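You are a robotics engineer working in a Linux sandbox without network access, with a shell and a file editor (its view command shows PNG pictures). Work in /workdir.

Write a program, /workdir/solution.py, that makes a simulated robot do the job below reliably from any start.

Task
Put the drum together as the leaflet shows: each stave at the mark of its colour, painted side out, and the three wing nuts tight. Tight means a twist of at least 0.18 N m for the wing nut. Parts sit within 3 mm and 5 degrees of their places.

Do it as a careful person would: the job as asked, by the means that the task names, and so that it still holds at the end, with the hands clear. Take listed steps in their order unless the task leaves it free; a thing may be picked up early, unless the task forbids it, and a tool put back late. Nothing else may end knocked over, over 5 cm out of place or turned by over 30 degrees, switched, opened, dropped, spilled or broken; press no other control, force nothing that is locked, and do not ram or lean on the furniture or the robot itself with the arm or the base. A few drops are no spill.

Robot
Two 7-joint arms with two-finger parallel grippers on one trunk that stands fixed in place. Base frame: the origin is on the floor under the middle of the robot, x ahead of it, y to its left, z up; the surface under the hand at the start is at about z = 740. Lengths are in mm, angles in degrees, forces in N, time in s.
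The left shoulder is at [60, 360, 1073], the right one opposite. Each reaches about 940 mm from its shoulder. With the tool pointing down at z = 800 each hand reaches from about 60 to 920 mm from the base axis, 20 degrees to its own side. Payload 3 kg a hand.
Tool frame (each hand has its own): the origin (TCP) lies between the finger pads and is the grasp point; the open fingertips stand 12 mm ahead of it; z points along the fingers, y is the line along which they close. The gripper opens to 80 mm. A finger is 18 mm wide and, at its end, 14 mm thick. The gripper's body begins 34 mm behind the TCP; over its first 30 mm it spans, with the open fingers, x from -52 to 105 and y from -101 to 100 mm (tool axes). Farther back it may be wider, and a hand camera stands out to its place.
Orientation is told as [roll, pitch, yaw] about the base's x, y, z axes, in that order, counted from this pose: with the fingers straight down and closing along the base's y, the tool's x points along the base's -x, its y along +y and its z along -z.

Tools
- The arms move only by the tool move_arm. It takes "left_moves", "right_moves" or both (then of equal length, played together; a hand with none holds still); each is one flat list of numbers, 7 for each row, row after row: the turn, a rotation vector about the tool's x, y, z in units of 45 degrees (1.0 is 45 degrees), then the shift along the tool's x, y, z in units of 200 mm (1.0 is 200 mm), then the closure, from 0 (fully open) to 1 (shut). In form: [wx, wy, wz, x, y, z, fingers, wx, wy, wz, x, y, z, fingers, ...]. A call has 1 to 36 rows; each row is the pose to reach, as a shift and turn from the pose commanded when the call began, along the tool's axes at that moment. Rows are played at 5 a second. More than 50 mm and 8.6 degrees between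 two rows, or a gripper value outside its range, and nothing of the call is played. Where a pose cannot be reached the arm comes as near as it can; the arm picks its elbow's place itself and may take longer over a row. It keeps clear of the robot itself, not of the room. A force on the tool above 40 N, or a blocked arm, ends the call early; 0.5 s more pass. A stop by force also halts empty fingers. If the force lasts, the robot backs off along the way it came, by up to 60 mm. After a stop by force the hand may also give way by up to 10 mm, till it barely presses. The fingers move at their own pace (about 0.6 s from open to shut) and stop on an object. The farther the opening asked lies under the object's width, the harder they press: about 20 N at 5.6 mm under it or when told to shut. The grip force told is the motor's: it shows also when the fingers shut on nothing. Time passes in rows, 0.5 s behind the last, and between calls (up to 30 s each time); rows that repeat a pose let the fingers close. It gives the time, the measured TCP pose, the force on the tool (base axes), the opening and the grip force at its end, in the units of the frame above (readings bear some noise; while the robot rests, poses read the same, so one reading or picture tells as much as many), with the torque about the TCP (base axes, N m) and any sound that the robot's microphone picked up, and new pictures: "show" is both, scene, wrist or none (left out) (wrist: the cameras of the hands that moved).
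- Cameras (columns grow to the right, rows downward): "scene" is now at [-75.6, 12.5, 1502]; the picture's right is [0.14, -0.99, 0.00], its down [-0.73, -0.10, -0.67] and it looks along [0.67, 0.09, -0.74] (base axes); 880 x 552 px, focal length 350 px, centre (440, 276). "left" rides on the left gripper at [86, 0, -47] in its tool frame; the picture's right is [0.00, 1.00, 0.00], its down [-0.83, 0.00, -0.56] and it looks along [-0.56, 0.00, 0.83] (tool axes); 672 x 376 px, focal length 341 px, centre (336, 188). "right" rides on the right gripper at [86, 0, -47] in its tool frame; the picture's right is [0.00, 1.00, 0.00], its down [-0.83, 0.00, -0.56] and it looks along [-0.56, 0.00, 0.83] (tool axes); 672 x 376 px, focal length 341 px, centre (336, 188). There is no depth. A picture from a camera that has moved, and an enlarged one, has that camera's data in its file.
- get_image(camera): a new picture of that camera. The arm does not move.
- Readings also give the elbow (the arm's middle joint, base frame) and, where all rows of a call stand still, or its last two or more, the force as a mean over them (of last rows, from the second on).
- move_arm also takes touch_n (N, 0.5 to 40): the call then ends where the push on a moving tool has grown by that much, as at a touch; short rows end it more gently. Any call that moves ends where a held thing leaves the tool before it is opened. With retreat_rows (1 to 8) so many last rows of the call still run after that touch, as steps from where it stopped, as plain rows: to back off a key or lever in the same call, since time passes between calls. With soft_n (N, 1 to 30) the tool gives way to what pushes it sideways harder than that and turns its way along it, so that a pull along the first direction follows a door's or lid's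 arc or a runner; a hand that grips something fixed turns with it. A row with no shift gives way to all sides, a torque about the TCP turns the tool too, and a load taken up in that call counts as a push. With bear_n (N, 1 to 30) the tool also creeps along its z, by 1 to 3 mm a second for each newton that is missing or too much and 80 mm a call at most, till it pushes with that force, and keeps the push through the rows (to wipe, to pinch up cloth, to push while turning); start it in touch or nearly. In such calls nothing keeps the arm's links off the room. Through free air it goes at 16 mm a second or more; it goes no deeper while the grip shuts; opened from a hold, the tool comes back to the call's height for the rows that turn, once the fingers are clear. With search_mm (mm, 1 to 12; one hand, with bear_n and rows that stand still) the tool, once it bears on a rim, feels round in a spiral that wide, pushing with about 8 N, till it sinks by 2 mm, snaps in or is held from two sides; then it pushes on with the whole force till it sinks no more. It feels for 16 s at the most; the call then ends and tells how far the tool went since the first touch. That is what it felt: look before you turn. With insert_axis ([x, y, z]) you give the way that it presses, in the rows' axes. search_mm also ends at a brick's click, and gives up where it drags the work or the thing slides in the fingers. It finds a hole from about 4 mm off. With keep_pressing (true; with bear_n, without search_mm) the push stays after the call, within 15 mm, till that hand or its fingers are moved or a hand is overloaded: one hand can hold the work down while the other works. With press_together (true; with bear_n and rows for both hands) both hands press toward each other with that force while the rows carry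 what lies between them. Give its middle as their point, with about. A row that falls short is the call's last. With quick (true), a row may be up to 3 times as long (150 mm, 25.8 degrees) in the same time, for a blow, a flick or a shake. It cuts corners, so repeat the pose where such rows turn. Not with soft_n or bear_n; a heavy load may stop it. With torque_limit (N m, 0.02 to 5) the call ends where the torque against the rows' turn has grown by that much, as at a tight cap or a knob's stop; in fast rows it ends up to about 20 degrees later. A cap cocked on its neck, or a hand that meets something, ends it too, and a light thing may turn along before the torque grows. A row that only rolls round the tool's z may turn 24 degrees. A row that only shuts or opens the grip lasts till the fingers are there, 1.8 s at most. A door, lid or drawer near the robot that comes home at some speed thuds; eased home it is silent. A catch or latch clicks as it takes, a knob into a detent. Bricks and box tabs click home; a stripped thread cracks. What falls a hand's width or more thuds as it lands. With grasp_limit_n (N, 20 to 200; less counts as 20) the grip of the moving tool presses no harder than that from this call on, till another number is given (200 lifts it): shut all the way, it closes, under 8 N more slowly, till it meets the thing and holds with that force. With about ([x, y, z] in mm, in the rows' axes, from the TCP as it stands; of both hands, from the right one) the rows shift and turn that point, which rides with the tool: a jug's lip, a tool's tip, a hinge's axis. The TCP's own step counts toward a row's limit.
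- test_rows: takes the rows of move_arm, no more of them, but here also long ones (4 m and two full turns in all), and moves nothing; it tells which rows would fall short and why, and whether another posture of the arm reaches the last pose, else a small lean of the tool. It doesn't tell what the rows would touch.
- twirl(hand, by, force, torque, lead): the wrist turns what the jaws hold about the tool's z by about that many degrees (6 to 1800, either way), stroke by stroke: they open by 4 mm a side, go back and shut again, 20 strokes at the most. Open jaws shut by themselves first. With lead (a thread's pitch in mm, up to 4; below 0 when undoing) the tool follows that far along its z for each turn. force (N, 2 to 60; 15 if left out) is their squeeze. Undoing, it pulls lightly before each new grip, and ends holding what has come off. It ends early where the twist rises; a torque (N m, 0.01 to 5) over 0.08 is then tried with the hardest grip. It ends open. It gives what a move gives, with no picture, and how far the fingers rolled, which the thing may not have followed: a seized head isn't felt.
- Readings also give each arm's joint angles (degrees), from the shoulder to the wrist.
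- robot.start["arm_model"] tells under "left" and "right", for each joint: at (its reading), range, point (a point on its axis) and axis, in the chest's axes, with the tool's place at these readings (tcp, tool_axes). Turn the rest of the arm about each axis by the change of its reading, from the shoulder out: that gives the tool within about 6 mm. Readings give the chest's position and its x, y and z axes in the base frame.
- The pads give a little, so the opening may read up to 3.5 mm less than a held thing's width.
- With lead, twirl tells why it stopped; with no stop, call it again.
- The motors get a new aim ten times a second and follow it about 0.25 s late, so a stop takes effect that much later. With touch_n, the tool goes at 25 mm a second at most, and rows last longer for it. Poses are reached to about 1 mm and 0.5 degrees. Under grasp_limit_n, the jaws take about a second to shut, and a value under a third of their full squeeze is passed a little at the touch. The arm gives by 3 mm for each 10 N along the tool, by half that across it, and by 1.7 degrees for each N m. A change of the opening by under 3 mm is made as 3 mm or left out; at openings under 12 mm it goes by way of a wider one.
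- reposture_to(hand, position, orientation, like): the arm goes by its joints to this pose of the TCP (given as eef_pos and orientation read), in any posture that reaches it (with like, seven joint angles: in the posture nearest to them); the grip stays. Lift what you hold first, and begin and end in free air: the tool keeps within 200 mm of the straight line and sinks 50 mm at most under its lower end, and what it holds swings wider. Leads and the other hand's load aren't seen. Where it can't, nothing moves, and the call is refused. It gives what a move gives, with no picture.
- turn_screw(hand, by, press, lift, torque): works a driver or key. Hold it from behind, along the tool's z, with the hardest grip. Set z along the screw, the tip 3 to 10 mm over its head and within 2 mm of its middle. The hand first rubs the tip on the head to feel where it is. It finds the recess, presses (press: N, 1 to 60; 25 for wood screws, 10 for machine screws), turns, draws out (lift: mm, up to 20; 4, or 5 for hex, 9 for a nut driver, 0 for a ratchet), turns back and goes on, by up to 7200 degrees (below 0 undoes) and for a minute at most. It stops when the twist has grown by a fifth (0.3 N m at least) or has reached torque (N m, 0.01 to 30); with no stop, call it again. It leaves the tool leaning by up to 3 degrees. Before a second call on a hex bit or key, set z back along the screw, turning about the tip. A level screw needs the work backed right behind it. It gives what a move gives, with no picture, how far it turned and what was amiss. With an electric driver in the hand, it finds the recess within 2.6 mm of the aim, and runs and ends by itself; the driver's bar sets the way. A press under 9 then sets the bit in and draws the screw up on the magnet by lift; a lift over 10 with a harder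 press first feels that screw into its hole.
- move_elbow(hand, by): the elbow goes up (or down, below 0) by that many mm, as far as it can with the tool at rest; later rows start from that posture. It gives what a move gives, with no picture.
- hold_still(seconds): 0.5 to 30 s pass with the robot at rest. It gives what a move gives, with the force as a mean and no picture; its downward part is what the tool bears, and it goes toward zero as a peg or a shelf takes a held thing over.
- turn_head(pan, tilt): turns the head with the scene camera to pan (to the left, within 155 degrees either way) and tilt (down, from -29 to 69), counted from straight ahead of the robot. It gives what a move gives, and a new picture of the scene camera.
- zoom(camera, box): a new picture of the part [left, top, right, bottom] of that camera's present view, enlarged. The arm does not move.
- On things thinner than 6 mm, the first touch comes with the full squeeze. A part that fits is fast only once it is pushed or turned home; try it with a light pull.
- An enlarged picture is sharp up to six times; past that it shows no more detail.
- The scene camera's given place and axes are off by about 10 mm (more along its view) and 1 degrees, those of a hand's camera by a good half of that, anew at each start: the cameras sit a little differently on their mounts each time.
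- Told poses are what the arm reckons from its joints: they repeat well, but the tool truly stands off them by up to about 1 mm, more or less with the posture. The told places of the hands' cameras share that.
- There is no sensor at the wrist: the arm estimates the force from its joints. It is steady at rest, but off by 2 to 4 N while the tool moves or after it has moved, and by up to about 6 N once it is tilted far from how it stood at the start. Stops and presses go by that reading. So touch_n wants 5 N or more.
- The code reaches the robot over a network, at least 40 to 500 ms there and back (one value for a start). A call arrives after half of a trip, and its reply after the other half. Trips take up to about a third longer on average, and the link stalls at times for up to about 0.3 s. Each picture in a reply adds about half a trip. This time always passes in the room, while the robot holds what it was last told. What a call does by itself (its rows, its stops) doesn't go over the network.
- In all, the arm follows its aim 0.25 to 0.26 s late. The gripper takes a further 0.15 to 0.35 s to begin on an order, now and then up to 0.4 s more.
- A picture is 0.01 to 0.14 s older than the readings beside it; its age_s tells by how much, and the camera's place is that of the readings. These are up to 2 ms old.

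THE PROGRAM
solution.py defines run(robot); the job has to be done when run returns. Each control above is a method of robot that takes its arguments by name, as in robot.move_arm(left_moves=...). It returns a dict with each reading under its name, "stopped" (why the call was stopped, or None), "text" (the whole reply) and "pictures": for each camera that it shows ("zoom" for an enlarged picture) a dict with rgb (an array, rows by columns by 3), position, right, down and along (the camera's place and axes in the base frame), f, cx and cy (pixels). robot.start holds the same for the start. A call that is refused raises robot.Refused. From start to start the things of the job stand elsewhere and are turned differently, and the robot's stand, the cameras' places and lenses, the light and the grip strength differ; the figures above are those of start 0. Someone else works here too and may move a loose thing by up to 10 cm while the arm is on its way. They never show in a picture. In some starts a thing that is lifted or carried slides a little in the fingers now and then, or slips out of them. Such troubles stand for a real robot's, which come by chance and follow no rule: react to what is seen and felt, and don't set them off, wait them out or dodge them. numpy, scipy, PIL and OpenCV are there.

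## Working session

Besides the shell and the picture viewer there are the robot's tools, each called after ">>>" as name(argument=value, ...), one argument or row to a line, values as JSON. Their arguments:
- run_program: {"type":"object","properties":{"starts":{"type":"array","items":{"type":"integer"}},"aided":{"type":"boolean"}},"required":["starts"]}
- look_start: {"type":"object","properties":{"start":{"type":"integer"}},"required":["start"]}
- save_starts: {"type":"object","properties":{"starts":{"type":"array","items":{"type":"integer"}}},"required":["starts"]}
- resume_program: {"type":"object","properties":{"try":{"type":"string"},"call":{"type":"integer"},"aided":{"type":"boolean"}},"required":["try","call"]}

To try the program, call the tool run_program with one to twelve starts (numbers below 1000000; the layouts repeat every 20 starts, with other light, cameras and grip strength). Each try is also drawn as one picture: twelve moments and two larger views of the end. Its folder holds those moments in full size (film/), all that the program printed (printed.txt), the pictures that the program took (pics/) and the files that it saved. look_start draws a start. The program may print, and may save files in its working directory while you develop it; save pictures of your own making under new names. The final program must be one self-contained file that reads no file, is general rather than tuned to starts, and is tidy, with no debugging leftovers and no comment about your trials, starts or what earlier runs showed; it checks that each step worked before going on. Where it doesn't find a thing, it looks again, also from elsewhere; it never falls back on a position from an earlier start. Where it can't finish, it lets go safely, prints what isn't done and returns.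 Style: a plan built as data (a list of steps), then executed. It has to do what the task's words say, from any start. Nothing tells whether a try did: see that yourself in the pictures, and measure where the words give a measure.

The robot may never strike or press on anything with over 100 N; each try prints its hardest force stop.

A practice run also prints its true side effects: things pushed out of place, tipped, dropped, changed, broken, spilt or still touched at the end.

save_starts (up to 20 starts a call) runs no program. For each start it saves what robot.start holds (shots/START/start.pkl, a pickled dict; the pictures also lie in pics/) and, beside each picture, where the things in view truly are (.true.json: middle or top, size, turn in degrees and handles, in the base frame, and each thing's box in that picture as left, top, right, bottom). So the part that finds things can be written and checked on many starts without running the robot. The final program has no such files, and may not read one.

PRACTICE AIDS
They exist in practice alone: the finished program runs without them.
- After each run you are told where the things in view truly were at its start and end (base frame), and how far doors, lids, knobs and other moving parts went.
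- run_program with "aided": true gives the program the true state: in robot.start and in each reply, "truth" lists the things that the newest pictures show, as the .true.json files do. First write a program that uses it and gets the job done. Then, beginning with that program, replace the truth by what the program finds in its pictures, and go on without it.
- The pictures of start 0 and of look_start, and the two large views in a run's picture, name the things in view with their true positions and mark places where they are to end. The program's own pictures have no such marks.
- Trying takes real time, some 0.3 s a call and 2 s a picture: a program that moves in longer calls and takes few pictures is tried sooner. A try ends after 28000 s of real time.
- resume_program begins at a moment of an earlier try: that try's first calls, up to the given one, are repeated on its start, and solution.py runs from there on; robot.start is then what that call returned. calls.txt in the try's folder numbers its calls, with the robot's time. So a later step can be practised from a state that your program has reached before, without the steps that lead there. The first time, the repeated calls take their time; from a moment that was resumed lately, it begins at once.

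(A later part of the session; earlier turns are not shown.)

```bash
cd /workdir && cat src/e_find.py src/b_shapes.py
```

```text
# ---------------------------------------------------------------- finding things

TABLE = 740.0
AREA = np.array([[300, -500], [980, 620]], float)
FLAT = [4, 4, 1, 0.3, 0.3, 4]
LYING_NUT = [turn(pitch * Y) @ turn(roll * Z) for pitch, roll in ((90, 0), (116, 0), (90, 22), (90, -22))]
RESTS = {"ring": [np.eye(3)], "head": [np.eye(3)], "hoop": [np.eye(3)], "buffer": [np.eye(3), turn(90 * Y)],
         "nut": LYING_NUT + [np.eye(3), turn(180 * Y)]}


def chart(view, height, step, area=AREA):
    """The picture as seen from above at that height: its points, their colours, and which are in sight."""
    xs, ys = (np.arange(low, high, step) for low, high in np.transpose(area))
    points = grid(xs, ys, height).reshape(len(xs), len(ys), 3)
    pixels = view.project(points)
    return points, view.read(view.rgb, pixels), view.inside(pixels)


def summits(points, values, size, least):
    found = (values == ndimage.maximum_filter(values, size)) & (values > least)
    return points[found][np.argsort(-values[found])]


def find_base(view, base):
    """Finds the base by its circle of marks, in a picture whose camera may be well off. Tells how well it shows."""
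    points, image, seen = chart(view, TABLE + BASE_HEIGHT, 2.0)
    radius = np.hypot(*np.meshgrid(span(82, 2), span(82, 2)))
    marks, middle = (abs(radius - 55) < 5) | (abs(radius - 75) < 6), radius < 42
    kernel = (marks / marks.sum() - 2 * middle / middle.sum()).astype(np.float32)
    paints = paint_map(image)
    shares = np.min([cv2.filter2D(((paints == k) & seen).astype(np.float32), -1, kernel) for k in range(2)], 0)
    found = [(0, base.pose)]
    for spot in summits(points, shares, 21, 0.02)[:6]:
        if max(f[0] for f in found) > 0.45:
            break
        toward = (at(view.pose) - spot) / (view.pose[2, 3] - spot[2])
        rests = [pose(toward * rise + TABLE * Z) for rise in span(30, 6)]
        frames = (pose(spot * [1, 1, 0] + grid(span(9, 3), span(9, 3), 0))[:, None, None] @ np.array(rests)[:, None]
                  @ spin(Z, span(18, 4))).reshape(-1, 4, 4)
        found += hunt([view], base, frames, 3, span(3, 1), [4, 4, 8, 1.5, 1.5, 4], [], 3)
    best = max(found, key=lambda f: f[0])[1]
    found = []
    for turned in 0, 40, 80:
        base.pose = best @ spin(Z, turned)
        found.append((sharpen([view], base, [4, 4, 8, 1.5, 1.5, 2], []), base.pose))
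    quality, base.pose = max(found, key=lambda f: f[0])
    return quality


def find_round(views, body, floor, others, area=AREA):
    """Places where the ring, the head or the hoop may lie flat, as (support, pose), best first."""
    places = grid(*(np.arange(low, high, 4.0) for low, high in np.transpose(area)))
    for thing in others:
        if thing.kind in ("ring", "head", "hoop", "base") and thing is not body and thing.known and not thing.hand:
            places = places[np.linalg.norm(places - at(thing.pose)[:2], axis=1) > 140]
    if not len(places):
        return []
    turns = span(60, 2) if body.kind == "hoop" else [0]
    return hunt(views, body, spread_out(shift(z=floor), places, [0]), 4, turns, FLAT, others, 5)


def likeness(view, kind, height, area):
    """Where, seen from above, the picture is brassier (nut) or blacker (buffer) than its surroundings."""
    points, image, seen = chart(view, height, 1.5, np.array(area) + [[-40], [40]])
    ground, image = cv2.medianBlur(image, 51), cv2.GaussianBlur(image, (0, 0), 0.8)
    if kind == "nut":
        like = (tint(image)[..., 1] < tint(ground)[..., 1] - 0.22) & (tint(image)[..., 0] > 0)
    else:
        like = (abs(tint(image)).max(-1) < 0.25) & (image.max(-1) < 0.8 * ground.max(-1))
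    return points, cv2.GaussianBlur((like & seen).astype(np.float32), (0, 0), 5.5 if kind == "nut" else 4)


def find_small(views, body, floor, others, area=AREA, most=14):
    """Places where a buffer or a nut may lie, as (support, pose), best first."""
    rest, spots = [b for b in others if b is not body], []
    for view in views:
        points, like = likeness(view, body.kind, floor + 8, area)
        seen = summits(points, like, 17, 0.2 if body.kind == "nut" else 0.35)
        seen = seen[((seen[:, :2] > area[0]) & (seen[:, :2] < area[1])).all(1) & ~view.hidden(seen + 8 * Z, rest)]
        spots += [spot for spot in seen[:most // len(views)] if all(norm(spot - s) > 6 for s in spots)]
    rests = [resting(body.shape, axes, floor) for axes in RESTS[body.kind]]
    found = []
    for spot in spots:
        frames = spread_out(rests, spot[:2] + grid(span(8, 1.6), span(8, 1.6)), np.arange(0, 360, 9))
        found += hunt(views, body, frames, 1.6, span(4, 2), [2, 2, 1, 4, 4, 4], rest, 4)[:1]
    return sorted((f for f in found if any(has_colour(view, body, f[1]) for view in views)), key=lambda f: -f[0])


def has_colour(view, body, frame):
    """Whether the view shows brass where a nut in that pose would be, or black where a buffer would."""
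    points = apply(frame, 0.3 * body.shape.cloud.mean(0) + 0.7 * body.shape.cloud)
    colours, ground = (view.read(view.rgb, view.project(p)[None])[0] for p in (points, points.mean(0) + polar(26, span(180, 10))))
    red, blue = tint(colours).T
    match = (blue < -0.7) & (red < 0.6) if body.kind == "nut" else colours.max(1) < 0.62 * np.median(ground.max(1))
    return match.mean() > 0.3


def straight_edges(views, heights, area, leaflets):
    """For each straight edge of each view that is not print: the pairs of ends that it may have at those pairs of heights."""
    for view in views:
        view.field(1)
        lines = cv2.HoughLinesP(np.uint8(view.fields[0].any(2)), 1, np.pi / 180, 20, minLineLength=28, maxLineGap=5)
        for line in np.reshape([] if lines is None else lines, (-1, 2, 2)) + 0.5:
            ends = np.stack([view.on_level(line[k], heights[:, k:k + 1]) for k in (0, 1)], 1)
            length = np.linalg.norm(ends[:, 1] - ends[:, 0], axis=1)
            ends = ends[(length > 22) & (length < 140) & ((ends[..., :2] > area[0]) & (ends[..., :2] < area[1])).all((1, 2))]
            ends = ends[~view.hidden(ends.mean(1) + 20 * unit(ends.mean(1) - at(view.pose)), leaflets)]
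            if len(ends):
                yield ends


def along_edge(first, last, offsets):
    """Poses of a stave that runs along the line between two points, with those offsets from it and one end anywhere beyond."""
    slides = span(max(STAVE_LENGTH - norm(last - first), 0) / 2, 6) + STAVE_LENGTH / 2
    return pose([[x, y, z] for x, y in offsets for z in slides])


def lying_staves(views, floor, area, leaflets):
    """Poses of a stave that lies on a face, on the table or on low things, along any edge that one view shows."""
    for first, last in itertools.chain.from_iterable(straight_edges(views, grid(*[floor + np.arange(5, 36, 10)] * 2), area, leaflets)):
        way = unit(last - first)
        across = unit(np.cross(Z, way))
        yield pose((first + last) / 2, np.column_stack([across, np.cross(way, across), way])) \
            @ along_edge(first, last, grid([-24, -20, 20, 24], 0.5))


def leaning_staves(views, floor, area, leaflets, count=60):
    """Poses of a stave along the edges in space on which the views agree best."""
    along, found, kept = np.linspace(0.05, 0.95, 10)[:, None], [], []
    for ends in straight_edges(views, grid(*[floor + np.arange(1, 240, 4.0)] * 2), area, leaflets):
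        agree = [view.agreement(ends[:, :1] * (1 - along) + ends[:, 1:] * along, 2) for view in views]
        merit = (np.sum(agree, 0) - np.max(agree, 0)) * np.sqrt(np.linalg.norm(ends[:, 1] - ends[:, 0], axis=1))
        found.append((merit.max(), ends[merit.argmax()]))
    for _, ends in sorted(found, key=lambda f: -f[0]):
        if len(kept) < count and all(np.linalg.norm(np.cross(ends - k[0], unit(k[1] - k[0])), axis=1).max() > 4 for k in kept):
            kept.append(ends)
    for first, last in kept:
        corners = along_edge(first, last, ((-20.9, 5.5), (20.9, 5.5), (-23.4, -1.4), (23.4, -1.4)))
        for way in last - first, first - last:
            yield pose((first + last) / 2, turn(swing(Z, way))) @ spin(Z, span(180, 10)[1:])[:, None] @ corners


def standing_staves(others):
    """Poses of a stave that stands in or on a slot of the base or of the rack."""
    for body in others:
        slots = {"base": BASE_SLOTS, "rack": RACK_SLOTS}.get(body.kind)
        if slots is not None:
            yield body.pose @ slots[:, None] @ varied(np.eye(4), np.eye(4), grid(span(3, 3), span(3, 3), [0, TENON], 0, 0, span(8, 8)))


def steady(frames, others, floor):
    """In which poses a stave could stay: over the table, not in a leaflet, and borne under its middle or on both sides of it."""
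    points = (frames[:, :3, :3] @ grid(span(20, 20), 0, np.arange(-132, 1, 12)).T + frames[:, :3, 3:]).transpose(0, 2, 1)
    good = points[..., 2].min(1) > floor - 6
    for leaflet in (b for b in others if b.kind == "leaflet"):
        local = apply(inv(leaflet.pose @ spin(Y, LEAFLET_LEAN)), points[:, ::5])
        good &= ((local[..., 0] > 6) & (abs(local[..., 1]) < 200)).sum(1) < 2
    points, things = points[good], cKDTree(np.concatenate([apply(b.pose, b.shape.cloud) for b in others if b.kind != "leaflet"]))
    touch = (points[..., 2] < floor + 10) | (things.query(points, distance_upper_bound=14)[0] < 14)
    along = ((points - points.mean(1, keepdims=True))[..., :2] * unit(frames[good, None, :2, 2])).sum(2)
    good[good] = (touch & (along < 15)).any(1) & (touch & (along > -15)).any(1)
    return good


def find_stave(views, stave, floor, others, area):
    """Poses in which a stave may stand, lean or lie, as (support, pose), best first."""
    leaflets, starts = [b for b in others if b.kind == "leaflet"], []
    for source in lying_staves(views, floor, area, leaflets), leaning_staves(views, floor, area, leaflets), standing_staves(others):
        frames = np.concatenate([np.reshape(f, (-1, 4, 4)) for f in (stave.pose, *source)])
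        frames = frames[steady(frames, others, floor)]
        values = np.sort([scores(view, stave, frames, 2.5, most=90) for view in views], 0)[-2:].sum(0)
        starts += peaks(frames, values, 4, 20, [[0, 0, -60]])
    found = [flipped(views, frame, floor, others) for frame in [stave.pose] + starts]
    return sorted(found, key=lambda f: -f[0])


def flipped(views, frame, floor, others):
    """Fits a stave that is about in that pose, with either end and either face first. Returns the best (support, pose)."""
    found = []
    for end, face in grid([0, 180], [0, 180]):
        stave = Body("stave", STAVE, frame @ shift(z=-60) @ spin(X, end) @ spin(Z, face) @ shift(z=60))
        quality = sharpen(views, stave, [4, 4, 4, 6, 6, 6], others, (6, 3, 1.5, 0.8))
        quality *= min(sum(len(view.showing(stave, others)) for view in views) / 150, 1) * paint_agreement(views, stave, others)
        found.append((quality * (1 if steady(stave.pose[None], others, floor)[0] else 0.7), stave.pose))
    return max(found, key=lambda f: f[0])


def paints_seen(views, stave, others):
    """The paints that the views show on the stave's outer side, top end, inner side and tenon, unless they see it edge on."""
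    depths = np.arange(-100, 0, 8)
    outer = (polar(69.6, span(12, 6) + 90) - 63.5 * Y + depths[:, None, None] * Z).reshape(-1, 3)
    faces = (outer, Y), (grid(span(15, 3), span(2, 2), 0.5), Z), (grid(span(14, 7), -6, depths), Y), \
        (grid(span(8, 4), [-3.8, 3.4], [-128, -124]), Y)
    seen = []
    for points, normal in faces:
        facing_views = [v for v in views if abs(unit(apply(inv(stave.pose), at(v.pose)) - points.mean(0)) @ normal) > 0.2]
        seen.append([paint for v in facing_views if (paint := paint_of(v.colour(apply(stave.pose, points), others + [stave])))])
    return seen


def paint_agreement(views, stave, others):
    """1 where the faces that should be painted are and the others are not, and less for each face that is otherwise."""
    faces = paints_seen(views, stave, others)
    return np.prod([0.75 + 0.25 * np.mean([(paint == "wood") == (k > 1) for paint in paints] or [1]) for k, paints in enumerate(faces)])


def stave_paint(views, stave, others):
    outer, top = paints_seen(views, stave, others)[:2]
    paints = [paint for paint in outer + outer + top if paint != "wood"]
    return max(paints, key=paints.count, default=None)


FINDERS = {"ring": find_round, "hoop": find_round, "head": find_round, "stave": find_stave, "buffer": find_small, "nut": find_small}

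# ---------------------------------------------------------------- shapes


class Shape:
    """Edges to look for, convex solids that hide what is behind them, and points on the surface.

    An edge sample holds its point, its direction and the normals of the two faces that meet there.
    A smooth one shows only as an outline.
    """

    def __init__(self, edges=(), smooth=(), solids=(), cloud=()):
        self.edges = np.reshape(edges, (-1, 4, 3))
        self.smooth = np.array(smooth, bool)
        self.solids = list(solids)
        self.cloud = np.reshape(cloud, (-1, 3))

    def __add__(self, other):
        return Shape(np.concatenate([self.edges, other.edges]), np.concatenate([self.smooth, other.smooth]),
                     self.solids + other.solids, np.concatenate([self.cloud, other.cloud]))

    def moved(self, frame):
        edges = self.edges @ frame[:3, :3].T
        edges[:, 0] += at(frame)
        return Shape(edges, self.smooth, [s @ inv(frame) for s in self.solids], apply(frame, self.cloud))

    def around(self, count):
        return sum((self.moved(spin(Z, 360 * k / count)) for k in range(count)), Shape())

    def where(self, test):
        keep = test(*self.edges[:, 0].T)
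        return Shape(self.edges[keep], self.smooth[keep], self.solids, self.cloud)

    def unseen(self):
        return Shape(solids=self.solids, cloud=self.cloud)


def line(a, b, first, second, step, smooth=False):
    a, b = np.asarray(a, float), np.asarray(b, float)
    n = max(1, int(round(norm(b - a) / step)))
    points = a + (b - a) * (np.arange(n)[:, None] + 0.5) / n
    return Shape(np.stack(np.broadcast_arrays(points, unit(b - a), first, second), 1), [smooth] * n)


def prism(corners, low, high, step=4.0, hollow=False):
    """An upright prism over a convex outline that runs anticlockwise, or a hole of that form."""
    a = np.column_stack([np.asarray(corners, float)[:, :2], np.zeros(len(corners))])
    b = np.roll(a, -1, 0)
    normals = unit(np.cross(b - a, Z)) * (-1 if hollow else 1)
    shape = Shape()
    for p, q, n, before in zip(a, b, normals, np.roll(normals, 1, 0)):
        shape += line(p + high * Z, q + high * Z, Z, n, step) + line(p + low * Z, q + low * Z, -Z, n, step)
        shape += line(p + low * Z, p + high * Z, before, n, max(step, (high - low) / 24), angle(before, n) < 20)
    if not hollow:
        sides = np.column_stack([normals, -(normals * a).sum(1)])
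        shape.solids = [np.vstack([sides, [0, 0, 1, -high], [0, 0, -1, low]])]
        rim = np.concatenate([np.linspace(p, q, int(norm(q - p) / 8) + 1, endpoint=False) for p, q in zip(a, b)])
        rim = rim[np.unique(np.round(rim / 4), axis=0, return_index=True)[1]]
        shape.cloud = np.concatenate([rim + z * Z for z in np.linspace(low, high, int((high - low) / 8) + 2)])
    return shape


def box(xs, ys, zs, step=4.0):
    (x0, x1), (y0, y1) = sorted(xs), sorted(ys)
    return prism([(x0, y0), (x1, y0), (x1, y1), (x0, y1)], *zs, step=step)


def cylinder(r, low, high, step=4.0, hollow=False):
    n = int(np.clip(2.4 * r, 24, 120))
    return prism(polar(r / np.cos(np.pi / n), np.arange(n) * 360 / n), low, high, step, hollow)


def tube(inner, outer, low, high, step=4.0):
    shape = cylinder(outer, low, high, step) + cylinder(inner, low, high, step, hollow=True)
    radii = np.array([1.01 * inner, outer, outer, 1.01 * inner])
    sectors = prism(polar(radii, [-7.5, -7.5, 7.5, 7.5]), low, high).unseen().around(24)
    shape.solids = sectors.solids
    shape.cloud = np.concatenate([shape.cloud, shape.cloud * [inner / outer, inner / outer, 1]])
    return shape


def drawn(points, step=3.0):
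    """A line drawn on a level face."""
    return sum((line(a, b, Z, Z, step) for a, b in zip(points[:-1], points[1:])), Shape())


BASE_HEIGHT, SLOT_RADIUS, ROD_RADIUS, ROD_HEIGHT = 26.4, 64.0, 99.0, 200.0
STAVE_LENGTH, TENON, PITCH = 120.0, 12.0, 1.0
THREAD = cylinder(3, -30, -0.9, 1.2).where(lambda x, y, z: z > -29.9)
RACK_HEIGHT, LEAFLET_LEAN = 20.0, 30.0
RACK_SLOTS = pose(grid([-78, 0, 78], [-46, 0, 46], RACK_HEIGHT + STAVE_LENGTH))
BASE_SLOTS = spin(Z, np.arange(-70, 290, 40)) @ shift(0, SLOT_RADIUS, BASE_HEIGHT + STAVE_LENGTH)


def base_shape():
    """Origin on the table under the axis, x toward a rod."""
    top = BASE_HEIGHT
    slot = drawn([[59.9, -12, top], [66.8, -12, top], [66.8, 12, top], [59.9, 12, top], [59.9, -12, top]])
    arc = np.linspace(-16.2, 16.2, 9)
    for inner, outer in (51.5, 58.2), (71.1, 79.2):
        slot += drawn(np.concatenate([polar(inner, arc, top), polar(outer, arc[::-1], top), polar(inner, arc[:1], top)]))
    ear = box((86, 110.8), (-12, 12), (4, 7.8), 2.5).where(lambda x, y, z: (x > 88) & (z > 7.7))
    rod = cylinder(2.7, 12, 170).where(lambda x, y, z: abs(z - 92) < 77) + THREAD.moved(shift(z=ROD_HEIGHT))
    body = cylinder(85, 0, 16).where(lambda x, y, z: z > 15.9) + tube(50, 80, 0, top).unseen()
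    body += Shape(cloud=polar(65, span(180, 8), top))
    return slot.moved(spin(Z, 20)).around(9) + (ear + rod.moved(shift(ROD_RADIUS))).around(3) + body


def stave_shape():
    """Origin in the middle of the top end, z up along it, y out of the painted side."""
    outline = np.vstack([[[-20.9, 58, 0], [20.9, 58, 0]], polar(69, np.linspace(70.2, 109.8, 11))]) - [0, 63.5, 0]
    tenon = box((-11.5, 11.5), (-3.2, 2.8), (-STAVE_LENGTH - TENON, -STAVE_LENGTH), 2.5)
    feet = prism(outline * [0.969, 1, 1], -STAVE_LENGTH, 0, 0.6).where(
        lambda x, y, z: (z < 0.1 - STAVE_LENGTH) & (abs(x) > 20.3) & (y < 1.4))
    return prism(outline, -STAVE_LENGTH, 0, 2.5) + tenon.where(lambda x, y, z: z < -STAVE_LENGTH - 1) + Shape(feet.edges, feet.smooth)


def nut_shape():
    """Origin under the barrel, z along the thread, the wings along y."""
    outline = [(8.4, 2.7), (12, 4), (20, 14), (20, 21), (17, 24), (12, 23), (6, 11)]
    wing = prism(outline, -1.75, 1.75, 1.5).moved(pose(axes=np.column_stack([Y, Z, X])))
    return cylinder(8.5, 0, 11, 1.5) + cylinder(3.3, 0, 11, hollow=True).where(lambda x, y, z: abs(z - 5.5) > 5) \
        + wing.where(lambda x, y, z: (y > 8.7) | (z > 11.2)).around(2)


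def hoop_shape():
    """Origin under the middle, x toward an ear."""
    ear = box((84, 111), (-12.5, 12.5), (13, 16), 2.5).where(lambda x, y, z: (x > 86) & (z > 15.9))
    hole = cylinder(3.8, 13, 16, hollow=True).where(lambda x, y, z: z > 15.9).moved(shift(ROD_RADIUS))
    wall = tube(79.7, 85.1, 0, 16).where(
        lambda x, y, z: (abs(wrap(np.degrees(np.arctan2(y, x)), 120)) > 9) | (np.hypot(x, y) < 82))
    return wall + (ear + hole).around(3)


def fingers_shape(opening):
    """The fingers in the tool's frame, with the edges that the hand's camera sees of them."""
    y = opening / 2
    finger = line([8.8, y + 1, 9.7], [8.8, y + 13, 9.7], X, X, 1)
    finger += line([8.8, y + 9.05, -6], [8.8, y + 9.05, 8.5], X, X, 0.7) + line([8.8, y + 14.05, -6], [8.8, y + 14.05, 7], X, X, 1)
    finger += box((-8.8, 8.8), (y + 0.5, y + 14), (-7.3, 9.7)).unseen()
    finger += box((-10.5, 10.5), (y + 2, y + 24), (-34, -7.3)).unseen()
    return finger + finger.moved(pose(axes=np.diag([1.0, -1.0, 1.0])))


BASE, STAVE, NUT, HOOP = base_shape(), stave_shape(), nut_shape(), hoop_shape()
RING = tube(56.6, 78, 0, 21)
HEAD = tube(70.4, 76.5, 8.7, 22) + cylinder(86.3, 0, 8.7) + Shape(cloud=grid(span(48, 12), span(48, 12), 8.7))
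BUFFER = cylinder(10, 0, 12, 1.5) + cylinder(3.5, 0, 12, hollow=True).where(lambda x, y, z: abs(z - 6) > 5.9)
RACK = box((-115, 115), (-62, 62), (0, RACK_HEIGHT), 6) + Shape(cloud=grid(span(108, 12), span(48, 12), RACK_HEIGHT))
FULL_RACK = sum(map(STAVE.moved, RACK_SLOTS), RACK.unseen())
LEAFLET = box((0, 2), (-210, 210), (0, 297), 12).where(lambda x, y, z: x < 0.1).moved(shift(z=2) @ spin(Y, LEAFLET_LEAN))
LEAFLET.cloud = apply(spin(Y, LEAFLET_LEAN), grid(0, span(210, 15), np.arange(0, 301, 15)))
```

```bash
cd /workdir && cat src/d_arm.py && cat hooks.py build.py && cat t49.py
```

```text
# ---------------------------------------------------------------- arms

CAMERA = pose([86, 0, -47], np.column_stack([Y, [-0.827, 0, -0.562], [-0.562, 0, 0.827]]))
HAND_BOXES = np.array([[[-20, -102, -70], [20, 102, -34]], [[-32, -102, -110], [32, 102, -70]],
                       [[-52, -16, -84], [0, 16, -46]], [[70, -14, -90], [108, 14, -48]],
                       [[0, -20, -125], [95, 20, -72]], [[-46, -46, -190], [46, 46, -110]]], float)
HAND = sum((box(*corners.T).unseen() for corners in HAND_BOXES), Shape())


class Dropped(Trouble):
    """The held part has left the fingers."""


def downward(yaw):
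    return turn(yaw * Z) @ FINGERS_DOWN


def backed(tool, by):
    return tool @ shift(z=-by)


def raised(frame, by):
    return shift(z=by) @ frame


def hand_boxes(opening):
    y = opening / 2
    fingers = np.array([[[-9, y, -8], [9, y + 14.5, 12]], [[-10.5, y, -34], [10.5, y + 26, -8]]])
    return np.concatenate([fingers, np.sort(fingers * [1, -1, 1], axis=1), HAND_BOXES])


def hand_heights(tool, opening):
    """How low each box of the hand reaches; the first four are the fingers."""
    return tool[2, 3] + (hand_boxes(opening) * tool[2, :3]).min(1).sum(1)


def hand_gaps(tool, opening, cloud, most=45):
    """How far each box of the hand is from the cloud."""
    boxes, local = hand_boxes(opening), apply(inv(tool), cloud)
    local = local[((local > boxes.min((0, 1)) - most) & (local < boxes.max((0, 1)) + most)).all(1), None]
    outside = np.maximum(np.maximum(boxes[:, 0] - local, local - boxes[:, 1]), 0)
    return np.sqrt(np.einsum("ijk,ijk->ij", outside, outside).min(0, initial=most ** 2))


def overhung(tool, cloud, margin):
    """Whether a point of the cloud lies straight above the hand's body, or within that margin of it."""
    outline = apply(tool, HAND.cloud[::9])
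    near = (cloud > outline.min(0) - margin - 15).all(1) & (cloud[:, :2] < outline[:, :2].max(0) + margin + 15).all(1)
    local = apply(inv(tool), cloud[near])
    reach = (HAND_BOXES + [[-margin], [margin]] - local[:, None, None]) / (1e-9 - tool[2, :3])
    return bool((np.maximum(reach.min(2).max(2), 0) < reach.max(2).min(2)).any())


class Arm:
    """One arm's kinematics, as far as they are needed to judge reach and room."""

    def __init__(self, hand, start):
        model = start["arm_model"][hand]
        chest = pose(start["chest position"], np.transpose(start["chest axes"]))
        self.side = 1 if hand == "left" else -1
        self.zero, self.limits = np.array(model["at"], float), np.array(model["range"], float).T
        self.points, self.axes = apply(chest, model["point"]), unit(np.array(model["axis"]) @ chest[:3, :3].T)
        self.tool = chest @ pose(model["tcp"], Rotation.from_matrix(np.transpose(model["tool_axes"])).as_matrix())
        elbow, wrist, last = self.points[[3, 5, 6]]
        inward, back = -self.side * self.axes[5] * np.sign(self.axes[5, 1]), unit(elbow - wrist)
        self.balls = [(4, wrist + 75 * inward, 56), (4, wrist + 70 * inward + 70 * back, 50),
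                      (4, wrist + 45 * inward + 140 * back, 50), (4, wrist + 220 * back, 62),
                      (4, wrist + 300 * back, 65), (3, elbow, 85), (5, wrist, 58),
                      (5, (wrist + last) / 2, 55), (5, backed(self.tool, 215)[:3, 3], 55)]

    def links(self, joints):
        turns = turn(self.axes * (joints - self.zero)[:, None])
        moves = pose(self.points - np.einsum("kij,kj->ki", turns, self.points), turns)
        return np.array(list(itertools.accumulate(moves, np.matmul)))

    def solve(self, tool, joints, rounds=8):
        """Joint angles near the given ones that bring the tool there, or None."""
        joints = np.array(joints, float)
        for _ in range(rounds):
            links = self.links(joints)
            now = links[-1] @ self.tool
            error = np.r_[at(tool) - at(now), 4 * turn_of(tool @ inv(now))]
            if norm(error) < 0.5:
                return joints
            axes = np.einsum("kij,kj->ki", links[:, :3, :3], self.axes)
            points = np.einsum("kij,kj->ki", links[:, :3, :3], self.points) + at(links)
            slope = np.hstack([np.cross(axes, at(now) - points) * np.pi / 180, 4 * axes]).T
            step = slope.T @ np.linalg.solve(slope @ slope.T + 0.02 * np.eye(6), error)
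            joints = np.clip(joints + step * min(1, 25 / abs(step).max()), self.limits[0] + 4, self.limits[1] - 4)
        return None

    def posture(self, tool):
        """Joint angles for that pose with the elbow up, or None."""
        joints = self.zero.copy()
        for frame in self.between(self.tool, tool, 120, 30):
            joints[2] *= 0.5
            joints = self.solve(frame, joints, 14)
            if joints is None:
                break
        return joints

    def bearing(self, tool):
        return heading(at(backed(tool, 207)) - self.points[0]) - 45 * self.side

    def split(self, tool):
        """The tool's lean as a rotation vector, and its yaw counted within the last joint's range."""
        lean = swing(-Z, tool[:3, 2])
        middle = self.bearing(tool)
        return lean, middle + wrap(heading((turn(-lean) @ tool[:3, :3] @ FINGERS_DOWN)[:, 0]) - middle)

    def wrist(self, tool):
        """How far the last joint is from the middle of its range, about; turning a nut on makes it less."""
        return self.split(tool)[1] - self.bearing(tool)

    @staticmethod
    def overbent(joints):
        """Whether the wrist is bent past straight, from where it may come back the wrong way round."""
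        return joints[5] * np.cos(np.radians(joints[4])) < 1

    def stretch(self, tool):
        """How far the wrist is from the shoulder."""
        way = at(backed(tool, 207)) - self.points[0]
        along = way @ tool[:3, 2]
        return float(np.hypot(along, norm(way - along * tool[:3, 2]) - 88))

    def between(self, start, end, step, turn_step):
        """Poses from just after start up to end."""
        (lean0, yaw0), (lean1, yaw1) = self.split(start), self.split(end)
        if norm(turn_of(inv(start) @ end)) < 30:
            yaw1 = yaw0 + wrap(yaw1 - yaw0)
        n = int(np.ceil(max(norm(at(end) - at(start)) / step, np.hypot(norm(lean1 - lean0), yaw1 - yaw0) / turn_step, 0.01)))
        return [pose(at(start) + t * (at(end) - at(start)), turn(lean0 + t * (lean1 - lean0)) @ downward(yaw0 + t * (yaw1 - yaw0)))
                for t in np.arange(1, n + 1) / n]

    def spheres(self, joints):
        links = self.links(joints)
        return np.array([apply(links[k], p) for k, p, _ in self.balls]), np.array([r for _, _, r in self.balls])

    def outline(self, joints):
        """The arm as a shape that hides things."""
        centres, radii = self.spheres(joints)
        ways = unit([w for w in itertools.product((-1, 0, 1), repeat=3) if any(w)])
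        return Shape(solids=[np.column_stack([ways, -ways @ c - r]) for c, r in zip(centres, radii)],
                     cloud=centres[:, None] + 1.2 * radii[:, None, None] * ways)

    def gap(self, joints, tree, floor):
        centres, radii = self.spheres(joints)
        return float((np.minimum(tree.query(centres)[0], centres[:, 2] - floor) - radii).min())


class Rig:
    """The robot: its readings, its moves and its pictures."""

    def __init__(self, robot):
        self.robot, self.reading = robot, robot.start
        self.arms = {hand: Arm(hand, robot.start) for hand in HANDS}
        self.mounts = {camera: Mount() for camera in HANDS + ("scene",)}
        self.closure = dict.fromkeys(HANDS, 0.0)
        self.held, self.grip = dict.fromkeys(HANDS), dict.fromkeys(HANDS, 0.0)
        self.wide = robot.start["pictures"]["scene"]

    def tool(self, hand):
        axes = Rotation.from_euler("xyz", self.reading[hand + "_orientation"], degrees=True).as_matrix()
        return pose(self.reading[hand + "_eef_pos"], axes @ FINGERS_DOWN)

    def opening(self, hand):
        return float(self.reading[hand + "_gripper_width"])

    def force(self, hand):
        return np.array(self.reading[hand + "_contact_force"], float)

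    def moment(self, hand):
        return np.array(self.reading[hand + "_moment"], float)

    def joints(self, hand):
        return np.array(self.reading[hand + "_joint angles"], float)

    def where(self, body):
        return self.tool(body.hand) @ body.pose if body.hand else body.pose

    def ask(self, control, **arguments):
        try:
            reply = getattr(self.robot, control)(**arguments)
        except self.robot.Refused as refusal:
            raise Trouble(f"{control} was refused: {refusal}") from None
        if "left_eef_pos" in reply:
            self.reading = reply
        return reply

    def play(self, hand, path, opening=None, **options):
        """Plays the poses as rows. Tells whether all of them were reached."""
        if opening is not None:
            self.closure[hand] = float(np.clip(1 - opening / 80, 0, 1))
        aim = self.tool(hand)
        while path:
            count = 1
            while count < min(36, len(path)) and norm(turn_of(inv(aim) @ path[count])) < 160:
                count += 1
            steps = [inv(aim) @ frame for frame in path[:count]]
            rows = [float(v) for s in steps for v in (*turn_of(s) / 45, *at(s) / 200, self.closure[hand])]
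            reply = self.ask("move_arm", **{hand + "_moves": rows}, **options)
            self.feel_grip(hand, reply["stopped"] or "")
            if reply["stopped"] or "out of reach" in reply["text"]:
                return False
            aim, path = path[count - 1], path[count:]
        return True

    def roll(self, hand, by, each, **options):
        """Turns the tool about its z, following a thread where it turns forward. Returns the turn and whether it was stopped."""
        start = self.tool(hand)
        angles = np.linspace(0, by, int(np.ceil(abs(by) / each)) + 1)[1:37]
        rows = [float(v) for a in angles for v in (0, 0, a / 45, 0, 0, PITCH * max(a, 0) / 360 / 200, self.closure[hand])]
        stopped = self.ask("move_arm", **{hand + "_moves": rows}, **options)["stopped"]
        self.feel_grip(hand, stopped or "")
        return by / 2 + wrap(heading((inv(start) @ self.tool(hand))[:, 0]) - by / 2), bool(stopped)

    def feel_grip(self, hand, stopped):
        part = self.held[hand]
        if part and ("left the tool" in stopped or self.opening(hand) < 0.6 * self.grip[hand]):
            self.release(hand).known = False
            raise Dropped(f"the {part.name} slipped from the fingers")

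    def take(self, hand, part):
        part.pose, part.hand = inv(self.tool(hand)) @ self.where(part), hand
        self.held[hand], self.grip[hand] = part, self.opening(hand)

    def release(self, hand):
        part = self.held[hand]
        part.pose, part.hand, self.held[hand] = self.where(part), None, None
        return part

    def path(self, hand, stops, step=35.0, turn_step=8.0):
        out = [self.tool(hand)]
        for stop in stops:
            out += self.arms[hand].between(out[-1], stop, step, turn_step)
        return out[1:]

    def move(self, hand, *stops, step=35.0, opening=None, **options):
        """Goes through the poses by straight lines, and has to arrive."""
        path = self.path(hand, stops, step)
        if not self.play(hand, path + path[-1:], opening, **options):
            raise Trouble(f"the {hand} arm fell short: {self.reading['stopped'] or 'out of reach'}")

    def feel_way(self, hand, goal, step=2.0, touch=7.0):
        """Goes slowly toward the pose till something is touched. Returns the way that is left."""
        self.play(hand, self.path(hand, [goal], step, 3), touch_n=touch)
        return norm(at(goal) - at(self.tool(hand)))

    def set_fingers(self, hand, opening):
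        self.play(hand, [self.tool(hand)] * 2, opening)
        return self.opening(hand)

    def settle(self, hand, goal, points, within=0.3, back=Z):
        """Comes up to the pose, again if need be, till the points (in the tool's frame) stand right across the way."""
        for _ in range(4):
            self.move(hand, pose(7 * back) @ goal, goal, step=7)
            miss = apply(self.tool(hand), points) - apply(goal, points)
            if np.linalg.norm(np.cross(miss, back), axis=-1).max() < within:
                break

    def view(self, picture, camera):
        fingers = [Body("fingers", fingers_shape(self.opening(hand)), np.eye(4), hand) for hand in HANDS]
        others = [hand for hand in HANDS if hand != camera]
        arms = [Body("hand", HAND, np.eye(4), hand) for hand in others]
        arms += [Body("arm", self.arms[hand].outline(self.joints(hand)), np.eye(4)) for hand in others]
        return View(picture, self.mounts[camera], {hand: self.tool(hand) for hand in HANDS}, fingers, arms)

    def look(self, hand):
        return self.view(self.ask("get_image", camera=hand)["pictures"][hand], hand)

    def look_wide(self):
        self.wide = self.ask("get_image", camera="scene")["pictures"]["scene"]
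        return self.view(self.wide, "scene")

    def swivel(self, hand):
        """How far the elbow has wandered round from its usual place."""
        return abs(self.joints(hand)[2])

    def unwind(self, hand):
        """Lifts the hand as far as it goes, and brings the arm by its joints to its usual posture, high up."""
        arm, start = self.arms[hand], self.tool(hand)
        self.play(hand, self.path(hand, [raised(start, max(1100 - start[2, 3], 0))], 20))
        way = (at(start) - arm.points[0]) * [1, 1, 0]
        goal = pose(arm.points[0] * [1, 1, 0] + unit(way) * np.clip(norm(way), 420, 600) + 1130 * Z, downward(heading(way)))
        self.ask("reposture_to", hand=hand, position=at(goal).tolist(), orientation=[0.0, 0.0, heading(way)],
                 like=arm.posture(goal).tolist())

    def turn_head(self, pan, tilt):
        self.ask("turn_head", pan=float(pan), tilt=float(tilt))

    def enlarged(self, corner, size, camera="scene"):
        bounds = [float(v) for v in (*corner, *(corner + size))]
        return self.ask("zoom", camera=camera, box=bounds)["pictures"]["zoom"]

    def look_at(self, points, camera="scene"):
        """An enlarged picture that shows the points."""
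        whole = self.look(camera) if camera in HANDS else View(self.wide, self.mounts[camera])
        pixels = whole.project(points)
        size = whole.size * np.clip(((np.ptp(pixels, axis=0) + 12) / whole.size).max(), 1 / 6, 1)
        corner = np.clip((pixels.min(0) + pixels.max(0) - size) / 2, 0, whole.size - size)
        return self.view(self.enlarged(corner, size, camera), camera)

    def look_over(self, points, factor=4):
        """The same, put together from several pictures that are each enlarged by the factor."""
        whole = View(self.wide, self.mounts["scene"])
        pixels, size = np.clip(whole.project(points), 0, whole.size), whole.size // factor
        counts = np.ceil(np.ptp(pixels, axis=0) / size).astype(int)
        corner = np.clip(np.round((pixels.min(0) + pixels.max(0) - counts * size) / 2), 0, whole.size - counts * size)
        tiles = [[self.enlarged(corner + size * [i, j], size) for i in range(counts[0])] for j in range(counts[1])]
        return self.view(dict(tiles[0][0], rgb=np.vstack([np.hstack([t["rgb"] for t in row]) for row in tiles])), "scene")




# ======== development hooks
import pickle as _pk, zlib as _z, time as _t, traceback as _tb, base64 as _b64, io as _io
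np.set_printoptions(precision=2,suppress=True,linewidth=200)
_LOG=open('log.txt','w') if not globals().get('OFFLINE') else __import__('sys').stdout
np.set_printoptions(legacy='1.25')
def say(*a): print(*a,file=_LOG,flush=True)
def _six(T): return np.r_[at(T),turn_of(T)]
def _strip(o):
    if isinstance(o,dict): return {k:(('crc',_z.crc32(np.ascontiguousarray(v).tobytes())) if k=='rgb' else _strip(v)) for k,v in o.items()}
    return o
class _Rec:
    def __init__(s,robot): s.robot=robot; s.start=robot.start; s.Refused=robot.Refused; s.n=FIRST; s.f=open('calls.pkl','wb'); _pk.dump(dict(_strip(robot.start),first=FIRST),s.f)
    def __getattr__(s,name):
        def call(**k):
            s.n+=1
            try: r=getattr(s.robot,name)(**k)
            except s.robot.Refused as e:
                _pk.dump((name,k,str(e)),s.f); s.f.flush(); say('#',s.n,name,'REFUSED',e); raise
            _pk.dump((name,k,_strip(r)),s.f); s.f.flush()
            if name=='move_arm':
                h='left' if 'left_moves' in k else 'right'
                ex=[x for x in r['text'].split('\n') if not any(q in x for q in('clock','_eef_pos','_orientation','_contact_f','_moment','_gripper_','_joint an','_elbow','chest ','head pan','joints allow','stops so far','_mean force'))]
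                say('  #',s.n,h[0],len(k[h+'_moves'])//7,{a:b for a,b in k.items() if 'moves' not in a} or '','t',r['clock'],r[h+'_eef_pos'],r[h+'_orientation'],'F',r[h+'_contact_force'],'M',r[h+'_moment'],'w',r[h+'_gripper_width'],r[h+'_gripper_force'],ex or '')
            return r
        return call
_SHAPES={k:v for k,v in globals().items() if isinstance(v,Shape)}
_CLS={k:v for k,v in globals().items() if isinstance(v,type)}
class _P(_pk.Pickler):
    def persistent_id(s,o):
        if isinstance(o,Shape):
            for k,v in _SHAPES.items():
                if v is o: return 'S'+k
        if isinstance(o,type) and _CLS.get(o.__name__) is o and o.__name__ not in('cKDTree','Rotation'): return 'C'+o.__name__
        if hasattr(o,'Refused') and not isinstance(o,type): return 'R'
def _dump(w):
    w.bench.crowd=(None,None,None); w.rig.wide=dict(w.rig.wide); rgb=w.rig.wide['rgb']; w.rig.wide['rgb']=np.shape(rgb)
    rd=w.rig.reading; w.rig.reading={k:v for k,v in rd.items() if k not in('pictures','truth')}
    f=_io.BytesIO(); _P(f).dump(w); w.rig.wide['rgb']=rgb; return _z.compress(f.getvalue())
def _undump(data,robot):
    class U(_pk.Unpickler):
        def persistent_load(s,k): return robot if k=='R' else (_SHAPES if k[0]=='S' else _CLS)[k[1:]]
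    w=U(_io.BytesIO(_z.decompress(data))).load(); w.rig.wide['rgb']=np.zeros(w.rig.wide['rgb'],np.uint8); return w
def _wrap(cls,name,after=None,before=None):
    f=getattr(cls,name)
    def g(s,*a,**k):
        pre=before(s,*a,**k) if before else None; t=_t.process_time()
        r=f(s,*a,**k)
        if after: say(' ',name,*after(s,r,pre,*a,**k),'(%.1fs)'%(_t.process_time()-t))
        return r
    setattr(cls,name,g)
def _before_do(s,step):
    i=s.plan.index(step); n=getattr(s.rig.robot,'n',0); say('== step',i,step.name,'call',n,'t',s.rig.reading['clock'])
    if not globals().get('OFFLINE'): open('state_%02d_%04d.bin'%(i,n),'wb').write(_dump(s))
    if i>=STOP: raise SystemExit
_wrap(Worker,'do',before=_before_do)
def _before_survey(s):
    n=getattr(s.rig.robot,'n',0); say('== survey call',n,'t',s.rig.reading['clock'])
    if not globals().get('OFFLINE'): s.surveying=True; open('state_99_%04d.bin'%n,'wb').write(_dump(s)); s.surveying=False
_wrap(Worker,'survey',lambda s,r,p:(''.join('+' if x.done else '-' for x in s.plan),[b.name for b in s.bench.missing()]),_before_survey)
_wrap(Router,'first_move',lambda s,r,p,*a:(r.part.name,_six(r.part.pose).round(),round(r.cost,2),r.hand,'grasp',_six(r.grasp.tool@spin(Y,180)).round(),'seat' if r.seats else ('stage',_six(r.goal).round().tolist()),'PASS' if r.second else ''))
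_wrap(Bench,'calibrate',lambda s,r,p,h,v:(h,_six(s.rig.mounts[h].pose),'base',_six(s.base.pose),[round(support([x],s.base,[]),2) for x in v],[round(support([x],x.fingers[HANDS.index(h)],[]),2) for x in v]))
_wrap(Bench,'take_stock',lambda s,r,p,*a:(_six(s.rig.mounts['scene'].pose),s.marks,[(b.name,at(b.pose).round().tolist()) for b in s.bodies if b.kind!='stave']))
_wrap(Bench,'find_missing',lambda s,r,p,*a:([(b.name,_six(b.pose).round().tolist() if b.known else None) for b in p],),lambda s,*a:[b for b in s.parts if not b.known])
_wrap(Bench,'track_base',lambda s,r,p,sc,cl=None:(_six(s.base.pose),'sup',[round(support([v],s.base,s.bodies),2) for v in(sc,cl) if v],'scene off',_six(inv(pose(middle_of(s.base)))@sc.pose@inv(sc.told@s.rig.mounts['scene'].pose)@pose(middle_of(s.base)))))
_wrap(Bench,'track_held',lambda s,r,p,v,part:(round(r,2),[round(support([x],part,s.bodies),2) for x in v],'moved',_six(part.pose@inv(p))),lambda s,v,part:part.pose)
_wrap(Bench,'spot',lambda s,r,p,v,part,*a:(part.name,round(r[0],2),'at',at(r[1]),'moved',at(r[1])-at(p),turn_of(r[1]@inv(p))),lambda s,v,part,*a:part.pose)
_wrap(Worker,'pull_tight',lambda s,r,p,h,nut,*a:(h,r,_six(nut.pose),'idle',np.median(s.idle[h]).round(2)))
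_wrap(Bench,'track_drag',lambda s,r,p,*a:(round(r,2),_six(s.base.pose)))
_wrap(Bench,'track_rack',lambda s,r,p,v:(_six(s.rack.pose),_six(p)),lambda s,v:s.rack.pose)
_wrap(Bench,'review',lambda s,r,p,v,parts:([b.name for b in parts if not b.known],))
_wrap(Bench,'sightings',lambda s,r,p,v,part,fl,area:(part.kind,len(v),'area',np.mean(area,0).round(),[(round(q,2),middle_of(part,f).round().tolist()) for q,f in r[:4]]))
_wrap(Worker,'drag',lambda s,r,p,m:(_six(m.part.pose),))
_wrap(Bench,'identify',lambda s,r,p,v,kind,f:(kind,_six(f),'z',f[:3,2],'y',f[:3,1]))
_T=Trouble.__init__
def _ti(s,*a): _T(s,*a); say('!! TROUBLE',*a)
Trouble.__init__=_ti
_run=run
if globals().get('DROPS'):
    _play=Rig.play; _rng=None; _left={}; _count=[0]
    def _play2(s,hand,path,opening=None,**o):
        global _rng
        if _rng is None: _rng=np.random.default_rng(int(s.reading['clock']*977+s.robot.start['left_eef_pos'][0]*31+DROPS))
        part=s.held[hand]
        if part and part.kind in DROPKIND and len(path)>2 and opening is None:
            if part not in _left: _left[part]=int(_rng.integers(2,50)) if _rng.random()<DROPP else 1e9
            if _left[part]<len(path):
                k=int(_left[part]); _left[part]=1e9; aim=s.tool(hand); o.pop('touch_n',0)
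                rows=[float(v) for i,f in enumerate(path[:k+2][:36]) for v in (*turn_of(inv(aim)@f)/45,*at(inv(aim)@f)/200,1.0 if i<min(k,34) else 1-(s.grip[hand]+8)/80)]
                s.ask('move_arm',**{hand+'_moves':rows}); s.closure[hand]=rows[-1]; s.release(hand).known=False
                say('INJECT',at(s.tool(hand))); raise Dropped('injected drop')
            _left[part]-=len(path)
        return _play(s,hand,path,opening,**o)
    Rig.play=_play2
def _replan(w):
    w.__dict__.setdefault('idle',dict(left=[],right=[]))
    w.bench.__dict__.setdefault('ghosts',[]); w.__dict__.setdefault('origin',None); w.planner.__dict__.setdefault('tried',[]); w.bench.__dict__.setdefault('at_drum',w.rig.mounts['scene'])
    w.plan+=make_plan(w.bench.marks)[len(w.plan):]; w.router=Router(w.planner)
    for a,b in zip(w.plan,make_plan(w.bench.marks)): a.__dict__={**b.__dict__,**{k:v for k,v in a.__dict__.items() if k in('part','done')}}
    for p in w.bench.parts: p.__dict__.setdefault('covered',p.placed and p.kind!=[s.kind for s in w.plan if s.done][-1])
    for a in w.plan:
        if a.done and a.kind=='buffer': a.part.pose=w.bench.base.pose@a.seat
def run(robot):
    rec=_Rec(robot)
    try:
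        if STATE:
            w=_undump(_b64.b64decode(STATE),rec); w.rig.reading=robot.start; w.router=Router(w.planner); _replan(w); exec(PATCH,dict(globals(),w=w)); w.bench.__dict__.setdefault('ghosts',[]); w.__dict__.setdefault('origin',None); getattr(w,'surveying',False) and w.survey(); w.carry_out(); w.clear_hands(); print([s.name for s in w.plan if not s.done])
        else: _run(rec)
    except SystemExit: pass
    except Exception: say(_tb.format_exc()); print(_tb.format_exc()[-120:])
    say('cpu',_t.process_time())
"""build.py [final] | [stop=N] [state=file] [patch=file]"""
import sys,glob,base64
A=dict(a.split('=',1) if '=' in a else (a,1) for a in sys.argv[1:])
s=''.join(open(f).read() for f in sorted(glob.glob('/workdir/src/*.py')))
if 'final' not in A:
    st=base64.b64encode(open(A['state'],'rb').read()).decode() if 'state' in A else ''
    s+=f"\nFIRST={int(A['state'][-8:-4]) if 'state' in A else 0}\nDROPS={A.get('drops',0)}\nDROPP={A.get('p',1)}\nDROPKIND={A.get('kinds','stave').split(',')}\nSTOP={A.get('stop',99)}\nSTATE={st!r}\nPATCH={open(A['patch']).read() if 'patch' in A else ''!r}\n"+open('/workdir/hooks.py').read()
open('/workdir/solution.py','w').write(s); compile(s,'solution.py','exec'); print(len(s.split('\n')),'lines')
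from rp import *
import rp,time
R=Replay('051_start1'); print(R.states()); w=R.worker([s for s in R.states() if s.startswith('state_02')][1][6:13]); b=w.bench
st=[p for p in b.parts if p.kind=='stave' and not p.placed and not b.in_rack(p)][0]; print(six(st.pose),st.pose[:3,1],st.pose[:3,2])
zs=[i+1 for i,c in enumerate(R.calls) if c[0]=='zoom' and c[1]['camera']!='scene' and i>121]
tile([overlay(R.view(w,z),[st],b.bodies,crop=False) for z in zs[:2]],2,(600,340))
print(len(w.planner.picks(st)))
pr=[(w.planner.strain(h,st.pose@g.tool,0,st),h,six(st.pose@g.tool@spin(Y,180)).round()) for g in presses_on(st) for h in HANDS]; print(sorted([p for p in pr if p[0]<99],key=lambda p:p[0])[:5]); print(w.router.leeways(st)[:24].round()[:,:2].tolist())
t=time.time(); m=next(w.router.draggings(st),None); print(time.time()-t, m and (m.cost,m.hand,six(st.pose@m.grasp.tool@spin(Y,180)),at(m.goal)-at(st.pose)))
before=st.pose; presses=w.planner.rated(st,presses_on(st)); print(len(presses))
for way in w.router.leeways(st):
    st.pose=pose(way)@before; p=w.planner.picks(st); st.pose=before
    shifts = pose(np.linspace(1.25 * way, 0 * way, int(norm(way) / 12), endpoint=False))
    print(way.round(),len(p),p and round(p[0][0],1),[''.join('+' if w.planner.strain(h,t,0,st)<99 else '-' for t in shifts@before@g.tool) for c,h,g in presses[:4]])
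print([(p.name,at(p.pose).round()) for p in b.parts if p.kind in('hoop',)])
cloud=b.obstacles(st)[0]
for way in w.router.leeways(st):
    st.pose=pose(way)@before; p=w.planner.picks(st); st.pose=before
    shifts = pose(np.linspace(1.2 * way, 0 * way, int(norm(way) / 6), endpoint=False))
    print('W',way.round(),len(p),[(w.planner.strain(h,(shifts@before@g.tool)[0],0,st)<99,[int(hand_gaps(t,0,cloud).min()) for t in (shifts@before@g.tool)[::-2]]) for c,h,g in presses[:2]])
for c,h,g in presses: t=before@g.tool; print('P',t[:3,2],t[:3,1],hand_gaps(t,0,cloud).round())
```

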